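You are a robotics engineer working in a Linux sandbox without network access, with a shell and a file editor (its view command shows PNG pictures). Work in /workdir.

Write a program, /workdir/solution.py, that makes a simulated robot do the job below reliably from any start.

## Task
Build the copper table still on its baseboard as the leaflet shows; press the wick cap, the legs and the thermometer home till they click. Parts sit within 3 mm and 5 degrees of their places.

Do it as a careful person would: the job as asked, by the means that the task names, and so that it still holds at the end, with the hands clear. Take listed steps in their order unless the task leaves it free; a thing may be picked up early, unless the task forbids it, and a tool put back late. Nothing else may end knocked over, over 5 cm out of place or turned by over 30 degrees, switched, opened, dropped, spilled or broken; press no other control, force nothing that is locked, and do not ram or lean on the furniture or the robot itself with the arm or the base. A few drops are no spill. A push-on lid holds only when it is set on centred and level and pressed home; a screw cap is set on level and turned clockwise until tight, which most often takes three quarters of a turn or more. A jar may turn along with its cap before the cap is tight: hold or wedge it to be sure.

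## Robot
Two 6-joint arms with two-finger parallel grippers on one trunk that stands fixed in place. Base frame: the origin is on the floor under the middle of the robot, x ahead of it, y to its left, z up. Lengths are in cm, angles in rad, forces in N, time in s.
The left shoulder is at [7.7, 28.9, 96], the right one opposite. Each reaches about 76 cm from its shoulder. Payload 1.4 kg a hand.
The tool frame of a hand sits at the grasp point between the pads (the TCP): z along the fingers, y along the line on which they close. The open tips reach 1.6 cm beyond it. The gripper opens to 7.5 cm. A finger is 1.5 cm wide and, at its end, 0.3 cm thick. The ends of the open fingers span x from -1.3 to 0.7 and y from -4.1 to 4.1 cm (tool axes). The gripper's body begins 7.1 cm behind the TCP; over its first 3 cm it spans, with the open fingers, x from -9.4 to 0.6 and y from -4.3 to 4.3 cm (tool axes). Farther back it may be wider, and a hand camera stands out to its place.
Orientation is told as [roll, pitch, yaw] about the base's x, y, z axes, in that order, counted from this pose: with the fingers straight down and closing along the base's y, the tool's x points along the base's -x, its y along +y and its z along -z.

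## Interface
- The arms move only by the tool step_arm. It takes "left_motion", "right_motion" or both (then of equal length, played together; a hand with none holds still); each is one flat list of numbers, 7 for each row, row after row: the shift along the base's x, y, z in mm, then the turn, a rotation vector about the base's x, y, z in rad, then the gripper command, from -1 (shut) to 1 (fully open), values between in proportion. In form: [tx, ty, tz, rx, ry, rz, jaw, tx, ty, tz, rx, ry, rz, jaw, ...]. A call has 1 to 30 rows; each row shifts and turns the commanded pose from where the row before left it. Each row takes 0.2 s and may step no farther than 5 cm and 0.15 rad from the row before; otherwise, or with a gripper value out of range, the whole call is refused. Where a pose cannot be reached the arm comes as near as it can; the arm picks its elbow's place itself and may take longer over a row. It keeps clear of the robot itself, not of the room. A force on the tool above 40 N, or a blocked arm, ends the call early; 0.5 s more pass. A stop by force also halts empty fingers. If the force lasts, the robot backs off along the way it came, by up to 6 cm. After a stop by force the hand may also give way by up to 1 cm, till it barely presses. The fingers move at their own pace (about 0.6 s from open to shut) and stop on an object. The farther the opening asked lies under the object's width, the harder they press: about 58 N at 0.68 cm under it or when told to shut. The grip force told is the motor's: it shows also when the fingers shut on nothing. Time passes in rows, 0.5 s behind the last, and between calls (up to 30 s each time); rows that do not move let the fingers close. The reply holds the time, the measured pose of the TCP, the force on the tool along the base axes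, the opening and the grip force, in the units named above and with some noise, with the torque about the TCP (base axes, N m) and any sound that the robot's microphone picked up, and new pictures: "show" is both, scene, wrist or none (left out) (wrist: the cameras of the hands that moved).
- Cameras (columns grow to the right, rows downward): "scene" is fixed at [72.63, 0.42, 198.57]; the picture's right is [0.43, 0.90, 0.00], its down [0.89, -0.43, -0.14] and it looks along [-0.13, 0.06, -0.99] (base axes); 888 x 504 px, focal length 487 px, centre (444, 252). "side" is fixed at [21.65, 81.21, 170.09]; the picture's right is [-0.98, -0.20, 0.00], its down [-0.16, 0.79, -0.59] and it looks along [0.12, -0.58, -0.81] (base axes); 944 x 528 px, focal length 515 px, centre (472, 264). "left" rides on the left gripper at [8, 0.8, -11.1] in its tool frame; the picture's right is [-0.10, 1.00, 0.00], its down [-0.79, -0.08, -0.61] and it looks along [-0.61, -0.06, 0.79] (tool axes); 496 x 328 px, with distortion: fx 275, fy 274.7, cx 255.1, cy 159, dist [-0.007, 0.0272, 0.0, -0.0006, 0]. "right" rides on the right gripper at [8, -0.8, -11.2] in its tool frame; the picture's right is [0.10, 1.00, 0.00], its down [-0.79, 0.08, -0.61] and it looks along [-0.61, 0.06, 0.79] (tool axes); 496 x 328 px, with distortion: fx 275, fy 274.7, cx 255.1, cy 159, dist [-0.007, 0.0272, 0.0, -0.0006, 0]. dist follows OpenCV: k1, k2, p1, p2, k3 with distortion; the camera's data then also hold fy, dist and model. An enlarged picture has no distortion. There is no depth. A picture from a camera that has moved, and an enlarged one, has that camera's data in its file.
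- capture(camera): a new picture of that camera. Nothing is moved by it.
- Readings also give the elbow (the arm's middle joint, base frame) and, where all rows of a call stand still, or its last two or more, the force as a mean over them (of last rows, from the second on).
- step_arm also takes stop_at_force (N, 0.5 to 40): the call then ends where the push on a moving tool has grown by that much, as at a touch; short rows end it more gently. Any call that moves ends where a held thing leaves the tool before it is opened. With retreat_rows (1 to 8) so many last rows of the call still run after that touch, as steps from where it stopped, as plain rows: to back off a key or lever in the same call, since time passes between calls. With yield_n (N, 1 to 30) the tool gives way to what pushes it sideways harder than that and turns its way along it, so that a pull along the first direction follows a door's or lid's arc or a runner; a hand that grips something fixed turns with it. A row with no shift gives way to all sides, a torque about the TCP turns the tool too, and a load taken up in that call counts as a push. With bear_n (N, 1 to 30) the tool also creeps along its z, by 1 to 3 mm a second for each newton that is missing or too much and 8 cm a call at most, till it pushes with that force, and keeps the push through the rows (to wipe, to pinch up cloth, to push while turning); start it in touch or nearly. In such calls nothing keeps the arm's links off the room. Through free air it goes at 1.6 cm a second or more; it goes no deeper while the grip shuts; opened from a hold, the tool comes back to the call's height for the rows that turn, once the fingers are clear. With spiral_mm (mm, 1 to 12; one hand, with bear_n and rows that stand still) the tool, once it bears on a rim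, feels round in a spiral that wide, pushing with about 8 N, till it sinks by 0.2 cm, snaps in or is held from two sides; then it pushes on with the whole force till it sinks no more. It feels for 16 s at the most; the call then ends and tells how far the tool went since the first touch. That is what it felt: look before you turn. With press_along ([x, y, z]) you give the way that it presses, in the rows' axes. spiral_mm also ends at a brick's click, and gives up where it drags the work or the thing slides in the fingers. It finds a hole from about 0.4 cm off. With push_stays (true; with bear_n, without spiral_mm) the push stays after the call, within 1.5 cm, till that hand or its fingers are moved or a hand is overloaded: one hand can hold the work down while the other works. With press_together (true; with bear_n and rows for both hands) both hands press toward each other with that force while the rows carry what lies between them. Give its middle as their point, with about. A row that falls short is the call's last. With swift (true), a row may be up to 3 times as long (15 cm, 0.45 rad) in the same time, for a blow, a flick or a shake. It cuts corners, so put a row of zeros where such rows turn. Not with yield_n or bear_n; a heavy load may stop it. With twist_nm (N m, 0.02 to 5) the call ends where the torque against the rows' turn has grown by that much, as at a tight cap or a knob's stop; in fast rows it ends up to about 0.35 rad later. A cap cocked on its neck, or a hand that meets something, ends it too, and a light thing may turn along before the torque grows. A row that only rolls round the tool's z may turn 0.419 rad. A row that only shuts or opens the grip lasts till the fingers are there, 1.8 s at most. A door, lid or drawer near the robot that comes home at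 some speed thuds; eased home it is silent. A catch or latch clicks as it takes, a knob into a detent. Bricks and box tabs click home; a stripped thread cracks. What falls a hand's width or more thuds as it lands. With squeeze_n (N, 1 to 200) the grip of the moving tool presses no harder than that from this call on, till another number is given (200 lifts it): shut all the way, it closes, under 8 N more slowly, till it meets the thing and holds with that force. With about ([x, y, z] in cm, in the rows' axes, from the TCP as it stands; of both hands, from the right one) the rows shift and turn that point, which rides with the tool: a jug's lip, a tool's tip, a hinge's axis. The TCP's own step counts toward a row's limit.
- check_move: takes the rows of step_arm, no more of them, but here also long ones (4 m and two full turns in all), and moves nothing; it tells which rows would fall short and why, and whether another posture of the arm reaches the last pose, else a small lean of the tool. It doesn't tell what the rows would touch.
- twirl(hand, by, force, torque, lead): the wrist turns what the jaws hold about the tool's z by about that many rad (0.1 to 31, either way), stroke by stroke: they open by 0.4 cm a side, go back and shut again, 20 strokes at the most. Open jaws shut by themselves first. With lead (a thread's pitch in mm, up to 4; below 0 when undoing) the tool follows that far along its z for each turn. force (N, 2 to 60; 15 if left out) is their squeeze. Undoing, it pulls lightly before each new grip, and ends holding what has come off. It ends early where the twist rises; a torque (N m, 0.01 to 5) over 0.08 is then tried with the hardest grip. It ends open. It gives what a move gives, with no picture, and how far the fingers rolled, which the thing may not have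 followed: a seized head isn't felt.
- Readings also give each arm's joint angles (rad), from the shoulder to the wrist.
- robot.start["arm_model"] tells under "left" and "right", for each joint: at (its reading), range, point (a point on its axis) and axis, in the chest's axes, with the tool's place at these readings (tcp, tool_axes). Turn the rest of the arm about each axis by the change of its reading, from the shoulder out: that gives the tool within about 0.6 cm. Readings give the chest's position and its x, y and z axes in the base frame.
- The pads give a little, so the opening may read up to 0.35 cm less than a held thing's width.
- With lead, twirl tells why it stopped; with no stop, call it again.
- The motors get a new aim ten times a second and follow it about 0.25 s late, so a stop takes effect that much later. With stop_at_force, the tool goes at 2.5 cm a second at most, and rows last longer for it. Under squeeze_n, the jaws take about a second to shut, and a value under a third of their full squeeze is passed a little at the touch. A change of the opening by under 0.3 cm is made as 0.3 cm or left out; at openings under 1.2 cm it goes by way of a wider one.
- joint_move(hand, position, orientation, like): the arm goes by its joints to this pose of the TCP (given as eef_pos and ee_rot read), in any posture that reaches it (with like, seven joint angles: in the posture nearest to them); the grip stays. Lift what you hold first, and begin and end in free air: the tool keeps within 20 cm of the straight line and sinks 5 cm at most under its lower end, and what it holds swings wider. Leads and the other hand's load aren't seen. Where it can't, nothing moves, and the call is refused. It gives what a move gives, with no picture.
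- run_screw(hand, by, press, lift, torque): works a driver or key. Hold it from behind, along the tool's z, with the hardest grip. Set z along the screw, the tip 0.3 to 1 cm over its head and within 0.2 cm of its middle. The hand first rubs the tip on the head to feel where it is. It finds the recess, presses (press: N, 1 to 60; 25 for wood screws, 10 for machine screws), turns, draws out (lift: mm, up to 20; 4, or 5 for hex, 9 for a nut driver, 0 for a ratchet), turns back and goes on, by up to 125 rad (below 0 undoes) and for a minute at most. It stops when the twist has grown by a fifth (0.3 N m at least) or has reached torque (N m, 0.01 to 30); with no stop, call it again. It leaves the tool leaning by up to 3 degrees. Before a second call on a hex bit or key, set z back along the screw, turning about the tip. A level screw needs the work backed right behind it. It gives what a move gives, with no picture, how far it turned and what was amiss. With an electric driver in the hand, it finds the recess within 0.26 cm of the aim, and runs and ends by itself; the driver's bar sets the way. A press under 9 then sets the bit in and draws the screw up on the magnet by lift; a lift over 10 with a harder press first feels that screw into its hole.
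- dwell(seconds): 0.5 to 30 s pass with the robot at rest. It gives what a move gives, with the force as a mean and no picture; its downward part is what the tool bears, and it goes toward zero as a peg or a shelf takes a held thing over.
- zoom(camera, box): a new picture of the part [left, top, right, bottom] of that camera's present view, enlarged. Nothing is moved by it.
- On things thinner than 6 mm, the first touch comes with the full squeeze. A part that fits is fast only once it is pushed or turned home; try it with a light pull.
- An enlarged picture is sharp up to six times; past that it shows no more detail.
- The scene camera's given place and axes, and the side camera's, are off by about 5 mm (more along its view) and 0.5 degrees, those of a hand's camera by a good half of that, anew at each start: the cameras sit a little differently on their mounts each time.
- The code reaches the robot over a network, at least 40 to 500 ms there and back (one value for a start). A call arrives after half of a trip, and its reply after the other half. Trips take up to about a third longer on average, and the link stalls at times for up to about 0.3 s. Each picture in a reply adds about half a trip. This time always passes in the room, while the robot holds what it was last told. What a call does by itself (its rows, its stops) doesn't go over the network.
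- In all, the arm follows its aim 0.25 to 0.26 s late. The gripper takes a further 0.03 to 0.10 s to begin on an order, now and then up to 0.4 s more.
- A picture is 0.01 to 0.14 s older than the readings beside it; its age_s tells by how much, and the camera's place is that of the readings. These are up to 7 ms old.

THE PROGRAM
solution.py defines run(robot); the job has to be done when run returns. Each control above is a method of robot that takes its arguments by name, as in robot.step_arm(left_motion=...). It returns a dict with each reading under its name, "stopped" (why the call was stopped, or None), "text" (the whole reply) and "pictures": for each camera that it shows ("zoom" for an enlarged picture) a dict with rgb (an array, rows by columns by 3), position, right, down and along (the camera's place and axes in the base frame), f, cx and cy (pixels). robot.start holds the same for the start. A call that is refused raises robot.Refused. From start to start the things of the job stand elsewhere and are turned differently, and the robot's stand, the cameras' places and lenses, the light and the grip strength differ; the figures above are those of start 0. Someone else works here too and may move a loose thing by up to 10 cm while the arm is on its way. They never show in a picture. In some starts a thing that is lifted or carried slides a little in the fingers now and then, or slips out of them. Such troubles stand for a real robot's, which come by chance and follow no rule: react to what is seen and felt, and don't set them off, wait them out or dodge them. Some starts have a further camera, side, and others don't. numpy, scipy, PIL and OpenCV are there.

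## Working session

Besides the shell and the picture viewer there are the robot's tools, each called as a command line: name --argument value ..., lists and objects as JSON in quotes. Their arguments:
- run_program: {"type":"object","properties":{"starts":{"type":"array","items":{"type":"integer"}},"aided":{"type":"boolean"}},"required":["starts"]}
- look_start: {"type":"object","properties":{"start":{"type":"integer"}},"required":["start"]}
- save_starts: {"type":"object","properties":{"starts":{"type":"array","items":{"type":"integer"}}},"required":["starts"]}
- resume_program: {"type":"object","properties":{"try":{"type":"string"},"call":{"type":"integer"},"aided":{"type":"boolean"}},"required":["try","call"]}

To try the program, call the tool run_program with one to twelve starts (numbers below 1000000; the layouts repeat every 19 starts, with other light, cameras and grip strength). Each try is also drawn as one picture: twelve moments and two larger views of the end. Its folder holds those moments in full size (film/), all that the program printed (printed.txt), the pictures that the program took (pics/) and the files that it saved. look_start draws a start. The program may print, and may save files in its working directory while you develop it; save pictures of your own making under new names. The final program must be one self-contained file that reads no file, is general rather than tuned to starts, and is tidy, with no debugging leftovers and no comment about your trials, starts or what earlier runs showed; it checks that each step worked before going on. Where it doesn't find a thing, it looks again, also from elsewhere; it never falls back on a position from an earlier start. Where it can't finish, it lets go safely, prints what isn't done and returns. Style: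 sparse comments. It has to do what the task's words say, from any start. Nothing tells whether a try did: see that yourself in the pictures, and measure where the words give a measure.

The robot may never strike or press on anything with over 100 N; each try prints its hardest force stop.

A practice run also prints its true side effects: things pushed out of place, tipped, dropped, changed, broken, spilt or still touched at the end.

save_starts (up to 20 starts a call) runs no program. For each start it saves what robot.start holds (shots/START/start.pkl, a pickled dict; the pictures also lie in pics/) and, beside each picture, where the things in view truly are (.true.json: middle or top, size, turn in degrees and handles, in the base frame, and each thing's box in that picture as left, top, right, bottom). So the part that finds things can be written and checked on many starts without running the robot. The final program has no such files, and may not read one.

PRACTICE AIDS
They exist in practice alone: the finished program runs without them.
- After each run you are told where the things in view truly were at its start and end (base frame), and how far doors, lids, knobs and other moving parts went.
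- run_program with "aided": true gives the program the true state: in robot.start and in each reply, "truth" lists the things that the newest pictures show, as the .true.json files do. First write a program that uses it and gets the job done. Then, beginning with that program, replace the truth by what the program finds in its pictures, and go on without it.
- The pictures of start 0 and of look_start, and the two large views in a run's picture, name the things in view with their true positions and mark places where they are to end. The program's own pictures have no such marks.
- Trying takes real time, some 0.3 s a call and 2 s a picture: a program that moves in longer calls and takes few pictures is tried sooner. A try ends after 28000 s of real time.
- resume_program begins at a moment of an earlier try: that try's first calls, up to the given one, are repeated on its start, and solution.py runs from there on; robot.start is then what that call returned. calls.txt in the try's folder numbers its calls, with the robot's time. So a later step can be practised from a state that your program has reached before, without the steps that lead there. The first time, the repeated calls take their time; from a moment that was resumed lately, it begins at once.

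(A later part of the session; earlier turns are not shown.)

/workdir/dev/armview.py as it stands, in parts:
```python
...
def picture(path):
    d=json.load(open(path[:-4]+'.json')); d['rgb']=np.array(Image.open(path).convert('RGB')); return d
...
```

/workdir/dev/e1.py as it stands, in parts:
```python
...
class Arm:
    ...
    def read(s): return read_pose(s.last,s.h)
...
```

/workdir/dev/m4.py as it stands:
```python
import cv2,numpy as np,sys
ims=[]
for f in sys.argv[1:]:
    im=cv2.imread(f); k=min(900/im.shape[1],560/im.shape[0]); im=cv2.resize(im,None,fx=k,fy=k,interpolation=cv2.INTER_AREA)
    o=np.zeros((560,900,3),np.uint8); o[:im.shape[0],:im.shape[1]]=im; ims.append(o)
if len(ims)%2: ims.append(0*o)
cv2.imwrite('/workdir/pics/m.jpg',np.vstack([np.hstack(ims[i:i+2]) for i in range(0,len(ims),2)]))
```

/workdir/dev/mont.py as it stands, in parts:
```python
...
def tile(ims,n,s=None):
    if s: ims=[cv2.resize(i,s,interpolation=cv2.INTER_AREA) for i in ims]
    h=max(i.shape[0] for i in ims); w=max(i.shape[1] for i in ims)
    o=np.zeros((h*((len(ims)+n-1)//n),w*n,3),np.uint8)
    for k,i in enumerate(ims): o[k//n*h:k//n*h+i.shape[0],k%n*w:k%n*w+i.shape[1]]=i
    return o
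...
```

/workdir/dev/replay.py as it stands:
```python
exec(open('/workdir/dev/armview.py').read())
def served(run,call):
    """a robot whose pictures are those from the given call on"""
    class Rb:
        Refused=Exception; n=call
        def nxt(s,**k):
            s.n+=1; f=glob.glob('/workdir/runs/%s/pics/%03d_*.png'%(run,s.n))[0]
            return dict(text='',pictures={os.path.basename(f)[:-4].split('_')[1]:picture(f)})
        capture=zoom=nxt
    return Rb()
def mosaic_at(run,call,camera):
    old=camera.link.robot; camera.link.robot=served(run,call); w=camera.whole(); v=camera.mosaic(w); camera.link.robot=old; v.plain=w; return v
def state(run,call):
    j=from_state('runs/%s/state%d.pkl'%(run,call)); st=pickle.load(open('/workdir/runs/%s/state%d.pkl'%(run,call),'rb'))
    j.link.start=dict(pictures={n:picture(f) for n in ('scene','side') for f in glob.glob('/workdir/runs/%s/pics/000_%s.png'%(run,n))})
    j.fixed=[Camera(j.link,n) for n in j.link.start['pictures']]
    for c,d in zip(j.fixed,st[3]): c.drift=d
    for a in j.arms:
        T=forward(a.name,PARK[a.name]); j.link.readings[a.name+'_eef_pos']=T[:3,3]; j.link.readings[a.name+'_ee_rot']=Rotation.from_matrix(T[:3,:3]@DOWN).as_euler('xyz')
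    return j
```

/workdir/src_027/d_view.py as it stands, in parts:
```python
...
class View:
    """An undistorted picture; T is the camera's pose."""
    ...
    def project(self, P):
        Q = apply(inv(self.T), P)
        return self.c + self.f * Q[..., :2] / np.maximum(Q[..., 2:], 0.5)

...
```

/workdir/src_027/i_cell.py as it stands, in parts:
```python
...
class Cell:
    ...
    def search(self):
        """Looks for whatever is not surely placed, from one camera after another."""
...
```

```bash
cd /workdir; cat > dev/drops.py <<'E'
import glob,re,os
def drops(run):
    out=[]
    for d in sorted(glob.glob('/workdir/runs/%s_start*'%run)):
        L=open(d+'/log.txt').read().split('\n'); kind=None
        caps=sorted(int(os.path.basename(f).split('_')[0]) for f in glob.glob(d+'/pics/*_scene.png'))
        states=sorted(int(re.findall(r'state(\d+)',f)[0]) for f in glob.glob(d+'/state*.pkl'))
        for l in L:
            m=re.search(r'took (\w+)',l)
            if m: kind=m.group(1)
            if 'TEST DROP after' in l or 'step |' in l and 'left the tool' in l:
                c=int(l[1:].split()[0]); out.append((os.path.basename(d),kind,c,max(x for x in caps if x<c),min(x for x in caps if x>c+2),max(x for x in states if x<c)))
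    return out
E
cat > /tmp/t3.py <<'E'
exec(open('/workdir/dev/replay.py').read()); exec(open('/workdir/dev/drops.py').read())
ims=[]
for run,kind,c,b,a,st in drops('027'):
    print(run,kind,c,b,a,st)
    A,B=(picture('runs/%s/pics/%03d_scene.png'%(run,n)) for n in (a,b))
    la,lb=(np.log(cv2.GaussianBlur(np.float32(x['rgb']),(0,0),0.7)+8) for x in (A,B))
    d=la-lb; d-=np.median(d,(0,1)); v=View(A); uv=v.project(np.array([[x,y,74] for x in (22,75) for y in (-45,45)])); lo=np.maximum(uv.min(0),0).astype(int); hi=uv.max(0).astype(int)
    im=np.uint8(np.clip(128+d*400,0,255))[lo[1]:hi[1],lo[0]:hi[0]]; im=cv2.resize(im,(480,330)); cv2.putText(im,run[-2:]+kind,(5,20),0,0.6,(255,255,0),1); ims.append(im)
cv2.imwrite('/workdir/pics/m.jpg',tile(ims,4)[...,::-1])
E
python3 /tmp/t3.py
```

```text
027_start56 leg 217 147 232 204
027_start57 cap 180 94 192 165
027_start57 leg 423 384 451 412
027_start58 burner 59 57 81 48
027_start58 ring 457 422 482 443
027_start58 cooler 727 687 760 715
027_start59 leg 226 195 243 215
027_start60 cap 155 144 159 140
027_start60 ring 434 401 458 424
027_start60 glass 625 596 649 612
027_start61 leg 155 114 164 143
027_start62 burner 73 4 96 62
027_start62 leg 249 216 265 239
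027_start63 cap 127 69 131 112
027_start63 leg 268 218 288 256
```

View /workdir/pics/m.jpg

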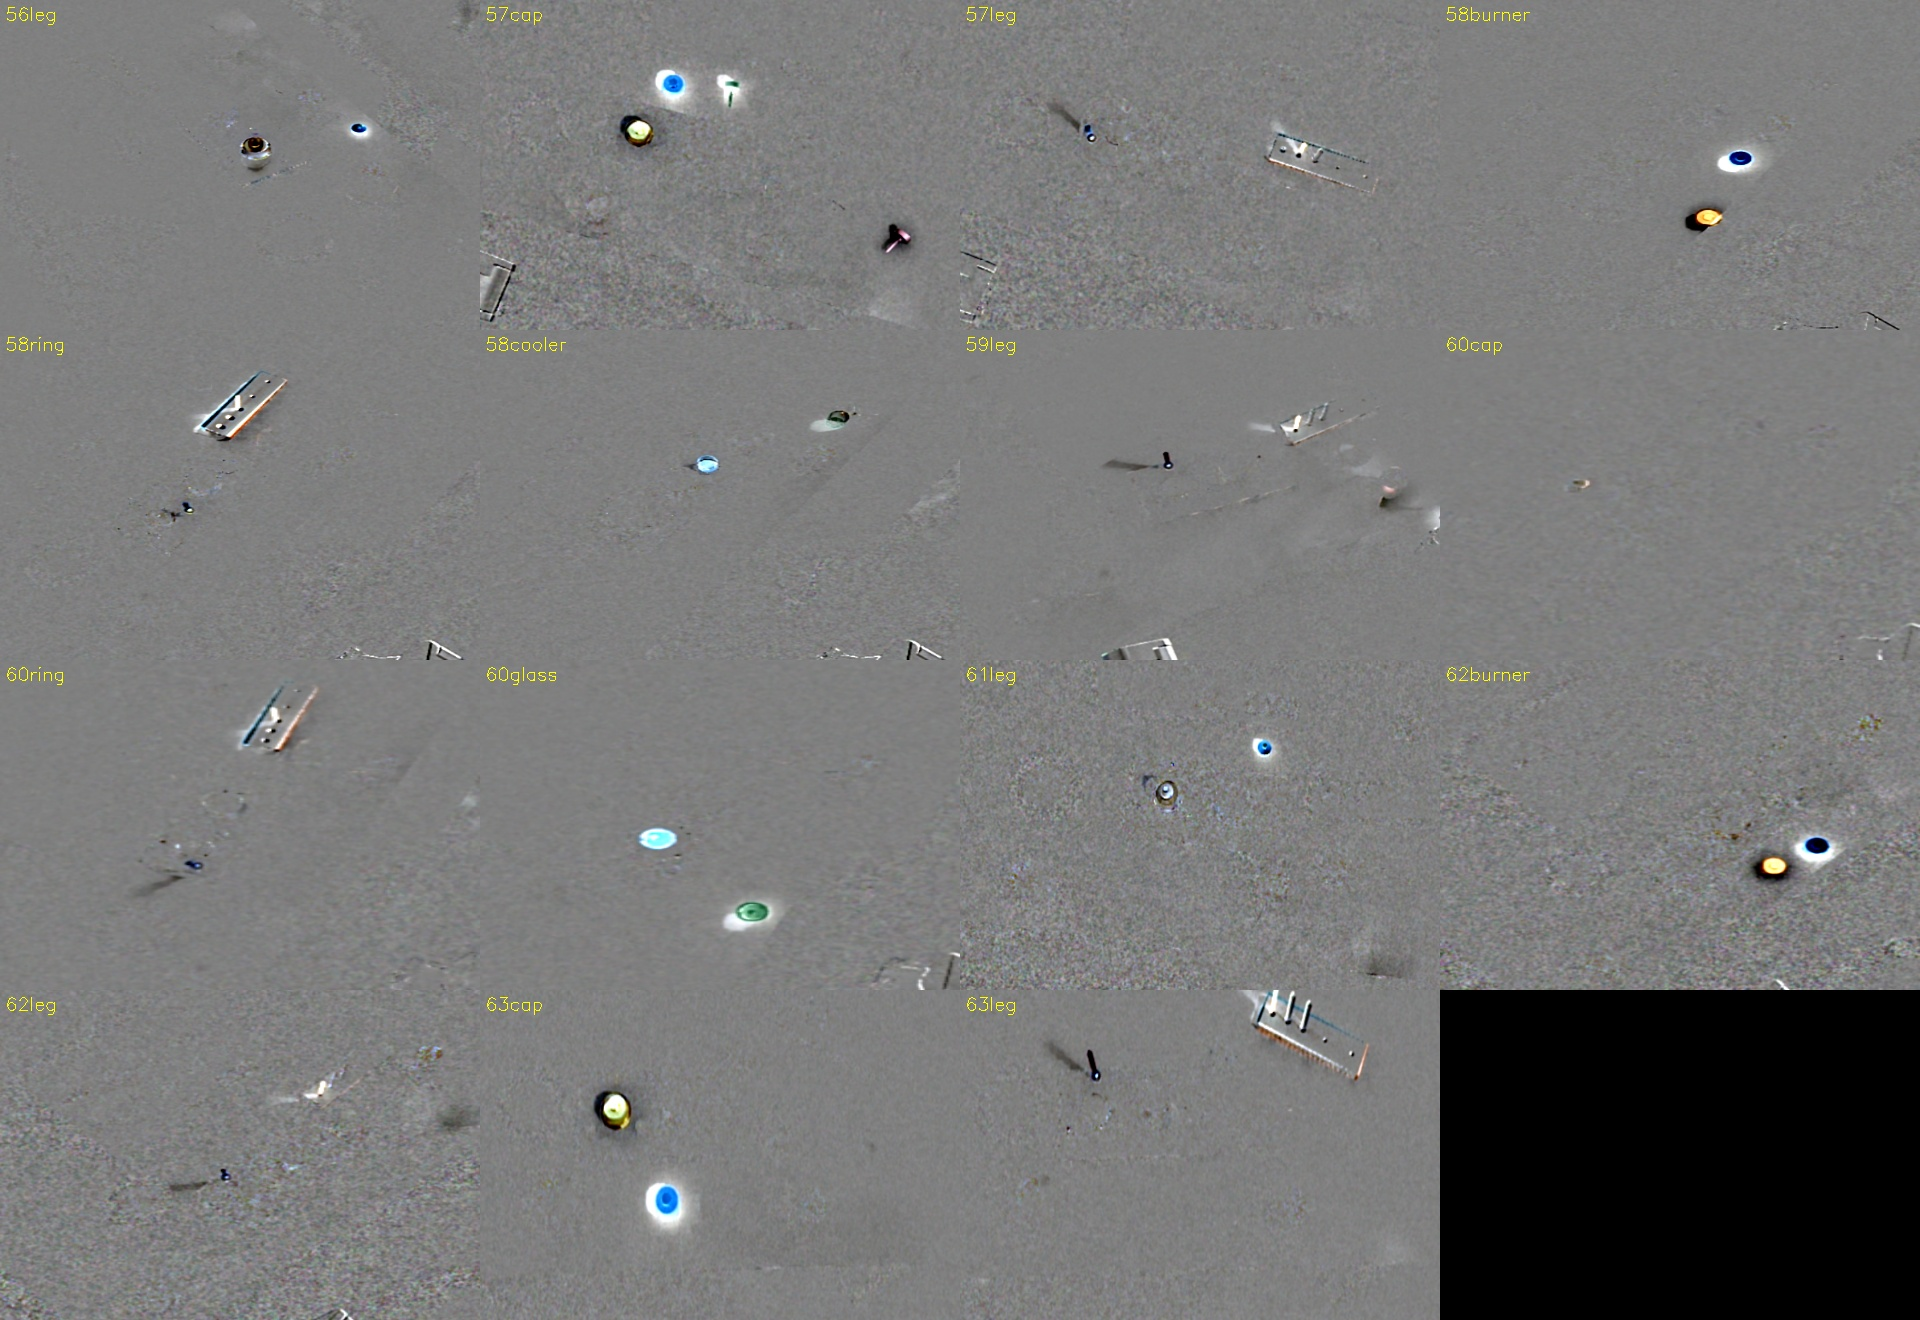

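```bash
cd /workdir; sed -n '200,240p' runs/027_start56/calls.txt | cut -c1-110; ls runs/027_start56/pics | sed -n '125,165p' | grep png | tr '\n' ' '; wc -l runs/027_start56/calls.txt; ls runs/027_start56/pics/*.png | wc -l
```

```text
200 379.7 s zoom
201 380.9 s zoom
202 382.0 s zoom
203 383.0 s capture
204 383.1 s capture
205 388.3 s step_arm
206 388.4 s zoom
207 389.7 s step_arm
208 391.3 s step_arm
209 393.0 s step_arm
210 393.1 s zoom
211 395.4 s step_arm
212 397.1 s step_arm
213 398.7 s step_arm
214 400.1 s step_arm
215 400.2 s zoom
216 404.5 s step_arm
217 405.9 s step_arm
218 407.2 s step_arm
219 412.7 s step_arm
220 412.8 s zoom
221 414.0 s zoom
222 414.9 s zoom
223 415.8 s zoom
224 416.6 s capture
225 416.8 s zoom
226 417.1 s zoom
227 417.3 s zoom
228 417.6 s zoom
229 417.8 s zoom
230 418.1 s zoom
231 418.4 s zoom
232 418.6 s zoom
233 418.8 s zoom
234 426.9 s step_arm
235 427.0 s zoom
236 432.4 s step_arm
237 433.0 s capture
238 433.2 s capture
239 438.2 s step_arm
240 438.3 s zoom
162_zoom.png 165_zoom.png 168_zoom.png 169_zoom.png 172_zoom.png 173_zoom.png 179_zoom.png 180_zoom.png 183_zoom.png 184_zoom.png 187_zoom.png 188_zoom.png 191_zoom.png 192_zoom.png 195_zoom.png 196_zoom.png 198_zoom.png 199_zoom.png 201_zoom.png 202_zoom.png 483 runs/027_start56/calls.txt
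261
```

```bash
cd /workdir; cat > dev/drops.py <<'E'
import glob,re,os
def picmap(run):
    d='/workdir/runs/'+run
    calls=[int(l.split()[0]) for l in open(d+'/calls.txt') if l.split()[-1] in('zoom','capture')]
    files=sorted((f for f in glob.glob(d+'/pics/*.png') if not os.path.basename(f).startswith('000')),key=lambda f:int(os.path.basename(f).split('_')[0]))
    assert len(calls)==len(files),(len(calls),len(files))
    return dict(zip(calls,files))
def drops(run):
    out=[]
    for d in sorted(glob.glob('/workdir/runs/%s_start*'%run)):
        L=open(d+'/log.txt').read().split('\n'); kind=None; M=picmap(os.path.basename(d))
        caps=[c for c in M if M[c].endswith('_scene.png')]
        states=sorted(int(re.findall(r'state(\d+)',f)[0]) for f in glob.glob(d+'/state*.pkl'))
        for l in L:
            m=re.search(r'took (\w+)',l)
            if m: kind=m.group(1)
            if 'TEST DROP after' in l or 'step |' in l and 'left the tool' in l:
                c=int(l[1:].split()[0]); out.append((os.path.basename(d),kind,c,max(x for x in caps if x<c),min(x for x in caps if x>c),max(x for x in states if x<c),M))
    return out
E
sed -i "s/for run,kind,c,b,a,st in/for run,kind,c,b,a,st,M in/; s#picture('runs/%s/pics/%03d_scene.png'%(run,n))#picture(M[n])#; s/for x in (22,75) for y in (-45,45)/for x in (22,80) for y in (-55,55)/" /tmp/t3.py; python3 /tmp/t3.py
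```

```text
027_start56 leg 217 203 224 204
027_start57 cap 180 164 190 165
027_start57 leg 423 411 433 412
027_start58 burner 59 47 67 48
027_start58 ring 457 442 465 443
027_start58 cooler 727 714 735 715
027_start59 leg 226 214 235 215
027_start60 cap 155 139 164 140
027_start60 ring 434 423 442 424
027_start60 glass 625 611 632 612
027_start61 leg 155 142 163 143
027_start62 burner 73 61 81 62
027_start62 leg 249 238 257 239
027_start63 cap 127 111 134 112
027_start63 leg 268 255 275 256
```

View /workdir/pics/m.jpg

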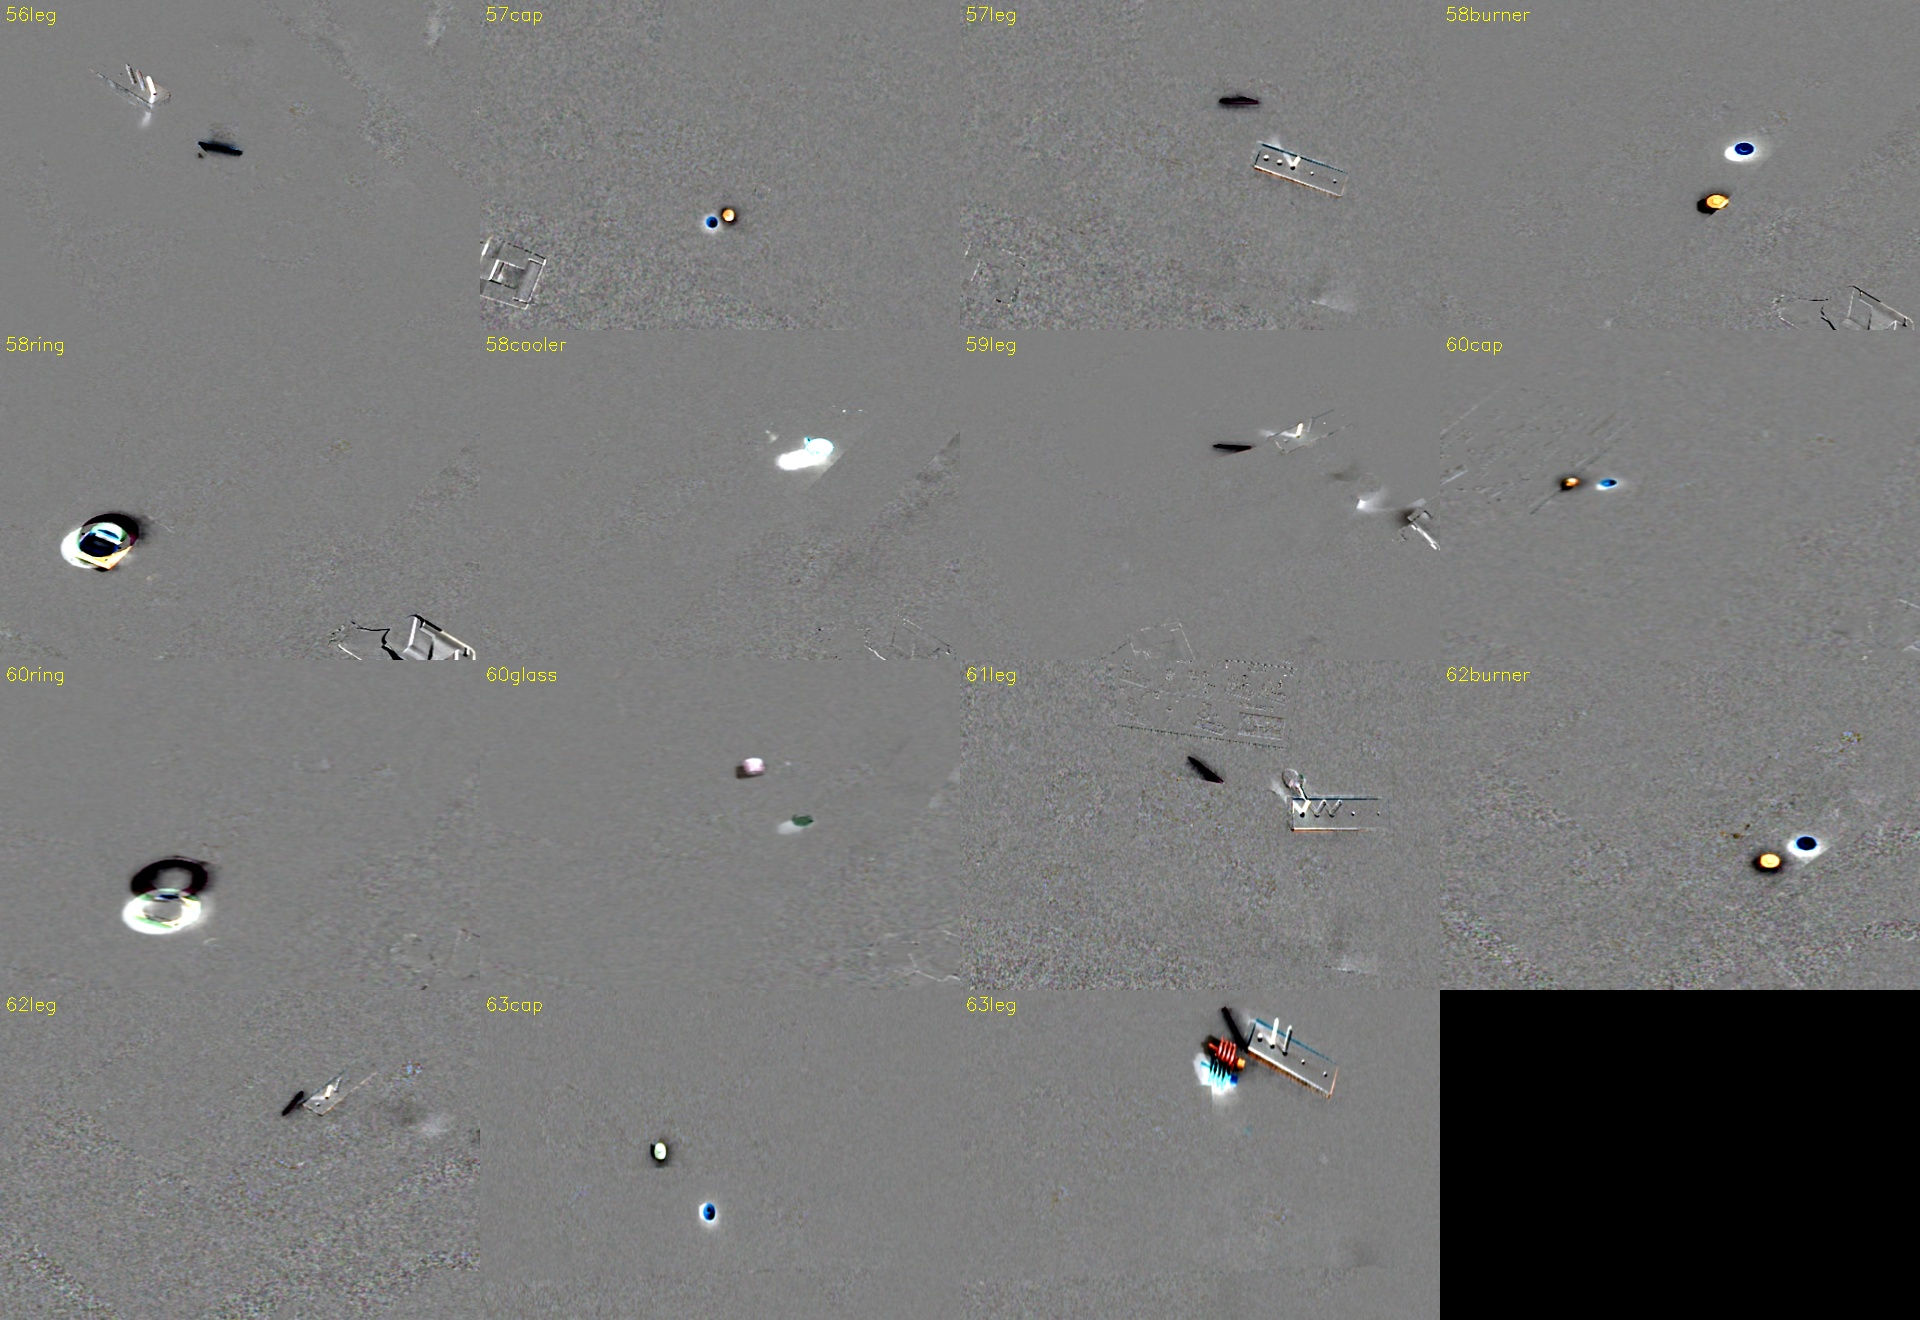

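```bash
cd /workdir; f(){ awk -v a=$2 -v b=$3 '{c=substr($1,2)+0; if(c>=a&&c<=b)print}' runs/027_start$1/log.txt | grep -v "trim\|glance\|register\|step |" | sed 's/  */ /g; s/\[ /[/g; s/ [0-9]*s\]/]/' | awk '!/gauge/||$1!=p{print} {p=$1}' | cut -c1-120; }; f 59 287 372; echo; f 60 664 672
```

```text
[287] seek#149 examine leg score 0.47 n 70 strain 1.2 [-4.3 2. 2.9 -1.2 0.8 -0.6]
[287] seek#150 examine leg score 0.52 n 82 strain 0.8 [1.2 -0.4 -4.9 9. -1.3 3.2]
[287] examined leg True [54.37 -12.56 74.51 -0.54 -0.84 -0. ]
[287] find leg scene Survey sure 0 [54.37 -12.56 74.51 -0. ]
[289] STEP leg 2 real 1329 cpu 308 mem 296
[292] seek#151 gauge leg score 0.53 n 74 strain 1.2 [0.8 2.6 0.6 -1. -0.3 -0.4]
[292] carried leg w 0.87 lean 49
[304] lower True 3.6 F [-0.6, -0.9, 4.3]
[308] seek#157 spot leg score 0.06 n 124 strain 1.3 [-3.1 2.9 0.1 0.7 1.3 -1.8]
[308] !! set_down the leg is not where it was
[308] MISHAP the leg is not where it was
[308] recovered [(3.96, None), (2.26, None)]
[328] seek#159 examine leg score 0.56 n 99 strain 0.5 [1.5 -0.2 -0.2 -0.1 -0.3 1.2]
[328] seek#160 examine leg score 0.50 n 88 strain 0.9 [2.9 -0.1 0.3 0.1 -0.1 0.2]
[328] seek#161 examine leg score 0.52 n 88 strain 0.6 [1.6 -0.2 -0.3 0.1 -1.4 1.6]
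[328] seek#162 examine leg score 0.52 n 88 strain 0.5 [1.5 -0.2 -0.1 -0.5 1.1 0.9]
[328] seek#163 examine leg score 0.40 n 102 strain 0.5 [1.7 -1. 0.2 1.9 -1.4 0.2]
[328] examined leg True [30.44 -4.26 74.51 -0.69 -0.72 0. ]
[328] find leg scene Changes sure 0 [30.44 -4.26 74.51 0. ]
[330] STEP leg 3 real 1476 cpu 338 mem 296
[330] choose leg 5.93 left lean 68 z 5.0
[330] detour leg 11.32 [23.71 21.44 74.5 0. ]
[333] seek#164 spot leg score 0.60 n 111 strain 1.1 [0.6 -4.1 -0.8 -1.1 0.6 -0.6]
[335] seek#165 spot leg score 0.63 n 125 strain 1.4 [0.7 -0.8 -0.7 -0.7 1.8 0.6]
[341] lower True 0.3 F [-1.5, 1.9, 3.8]
[344] seek#166 gauge leg score 0.79 n 58 strain 0.5 [-0.2 -0.5 -0.9 -0.1 -0.1 0.9]
[344] took leg w 0.85 local [0.5 0.3 0.7 0.3 0.6 -0.5]
[347] seek#172 gauge leg score 0.74 n 68 strain 1.0 [-0.7 1.3 0.9 0.8 1.6 0.6]
[347] carried leg w 0.85 lean 68
[349] post right
[351] seek#180 measure leg score 0.47 n 73 strain 0.9 [-1.8 1.1 -0.4 0. 0.1 0. ]
[351] measure [-7.8 4. 30.2 1.1 3.4 0.6]
[355] seek#189 measure leg score 0.58 n 62 strain 0.3 [-1. 0.7 -0.4 -0. 0. 0. ]
[355] measure [0.4 1.2 17.8 0. -0.3 -0.2]
[358] seek#193 measure leg score 0.54 n 61 strain 0.4 [-1. 0.7 -0.5 0. 0. 0. ]
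[358] measure [1.5 -0.2 20. -0.6 -0.5 -0. ]
[361] seek#197 measure leg score 0.65 n 61 strain 0.5 [-1.4 0.9 -0.4 -0. -0. -0. ]
[361] measure [0.5 -0.2 18.6 -0.6 -0.3 -0. ]
[365] lower False 1.86 F [-4.3, 1.5, 5.1]
[367] seek#201 measure leg score 0.24 n 56 strain 2.0 [-2.8 1.8 -1. 0. 0. 0. ]
[367] measure [0.3 -0.5 11.5 0.2 0.9 -0.3]
[367] enter True
[368] bear 3 dev [-0.2 -0.3 4.8 -0.4 -0.7 -0.1] F [-2.7, 0.8, 6.9] [0.07, 0.08, 0.03] lean 73
[369] stroke 16 True dev [-4.4 0.6 -7.2 0.3 0.9 -0.5]
[370] stroke 21 True dev [-3.8 1.4 -4.1 0.1 0.5 -0.3]
[371] stroke 26 True dev [-3.7 1.4 -2.2 -0. 0.2 -0.3]
[372] bear 0 dev [0.5 0.3 0.8 -0. -0.1 0.2] F [0.1, 0.3, 1.7] [0.1, 0.12, -0.04] lean 73

[664] seek#415 examine glass score 0.26 n 92 strain 0.6 [1.7 1.3 -0.9 3.3 0. -0. ]
[664] seek#416 examine glass score 0.19 n 95 strain 2.2 [-6.1 -9.4 17.1 3.5 -0.3 0.3]
[664] examined glass False [51.47 15.66 76.32 0. 0. 1. ]
[664] find glass side Changes UNSURE 0 [51.47 15.66 76.32 1. ]
[667] seek#417 examine glass score 0.26 n 398 strain 2.5 [1.2 0.8 -3.1 2.7 1.3 1.2]
[667] seek#418 examine glass score 0.28 n 420 strain 0.6 [0.2 -2. 0.2 0.6 0.7 -0.4]
[667] seek#419 examine glass score 0.28 n 420 strain 0.6 [1.2 -1.5 -1.3 0.5 0.6 -0.3]
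[667] seek#420 examine glass score 0.30 n 420 strain 1.0 [-0.2 0.5 -1.1 1.5 0.7 1.1]
[667] examined glass True [54.33 -15.2 75.91 -0.57 0.82 -0.01]
[667] find glass side Survey sure 0 [54.33 -15.2 75.91 -0.01]
[669] STEP glass 1 real 2598 cpu 701 mem 512
[669] choose glass 1.62 right lean 60 z 3.4
[672] seek#421 spot glass score 0.20 n 581 strain 4.9 [0.3 1.8 1.1 7.9 2.7 1.3]
[672] !! take the glass is not where it was
[672] MISHAP the glass is not where it was
[672] recovered [(2.53, None), (5.19, None)]
```

```bash
cd /workdir; python3 dev/m4.py runs/027_start60/fits/{420,421}.jpg $(grep "examine glass" runs/027_start60/log.txt | sed -n '1p;7p' | sed 's/.*seek#\([0-9]*\).*/runs\/027_start60\/fits\/\1.jpg/'); grep "examine glass" runs/027_start60/log.txt | head -12 | cut -c1-100
```

```text
[644 1230s]     seek#407 examine glass score 0.07 n 417 strain 5.0 [-6.3 11.8 34.2 -1.4  1.8 -0.7]
[647 1272s]     seek#408 examine glass score 0.07 n 417 strain 4.9 [-6.3 11.3 34.5 -2.   0.7 -1.4]
[661 1318s]     seek#410 examine glass score 0.24 n 403 strain 2.9 [-0.1  2.1 -2.3  2.5  1.4  1.3]
[661 1318s]     seek#411 examine glass score 0.27 n 422 strain 0.9 [ 1.8 -1.6 -1.4  0.8  0.8 -0. ]
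[661 1318s]     seek#412 examine glass score 0.27 n 422 strain 0.8 [ 0.7 -2.1 -0.   0.7  0.3  0.6]
[661 1318s]     seek#413 examine glass score 0.24 n 403 strain 2.9 [ 0.8  2.7 -3.6  2.4  1.4  1.5]
[661 1318s]     seek#414 examine glass score 0.25 n 403 strain 3.0 [ 0.9  2.8 -3.8  2.5  1.3  1.5]
[664 1332s]     seek#415 examine glass score 0.26 n 92 strain 0.6 [ 1.7  1.3 -0.9  3.3  0.  -0. ]
[664 1332s]     seek#416 examine glass score 0.19 n 95 strain 2.2 [-6.1 -9.4 17.1  3.5 -0.3  0.3]
[667 1373s]     seek#417 examine glass score 0.26 n 398 strain 2.5 [ 1.2  0.8 -3.1  2.7  1.3  1.2]
[667 1373s]     seek#418 examine glass score 0.28 n 420 strain 0.6 [ 0.2 -2.   0.2  0.6  0.7 -0.4]
[667 1373s]     seek#419 examine glass score 0.28 n 420 strain 0.6 [ 1.2 -1.5 -1.3  0.5  0.6 -0.3]
```

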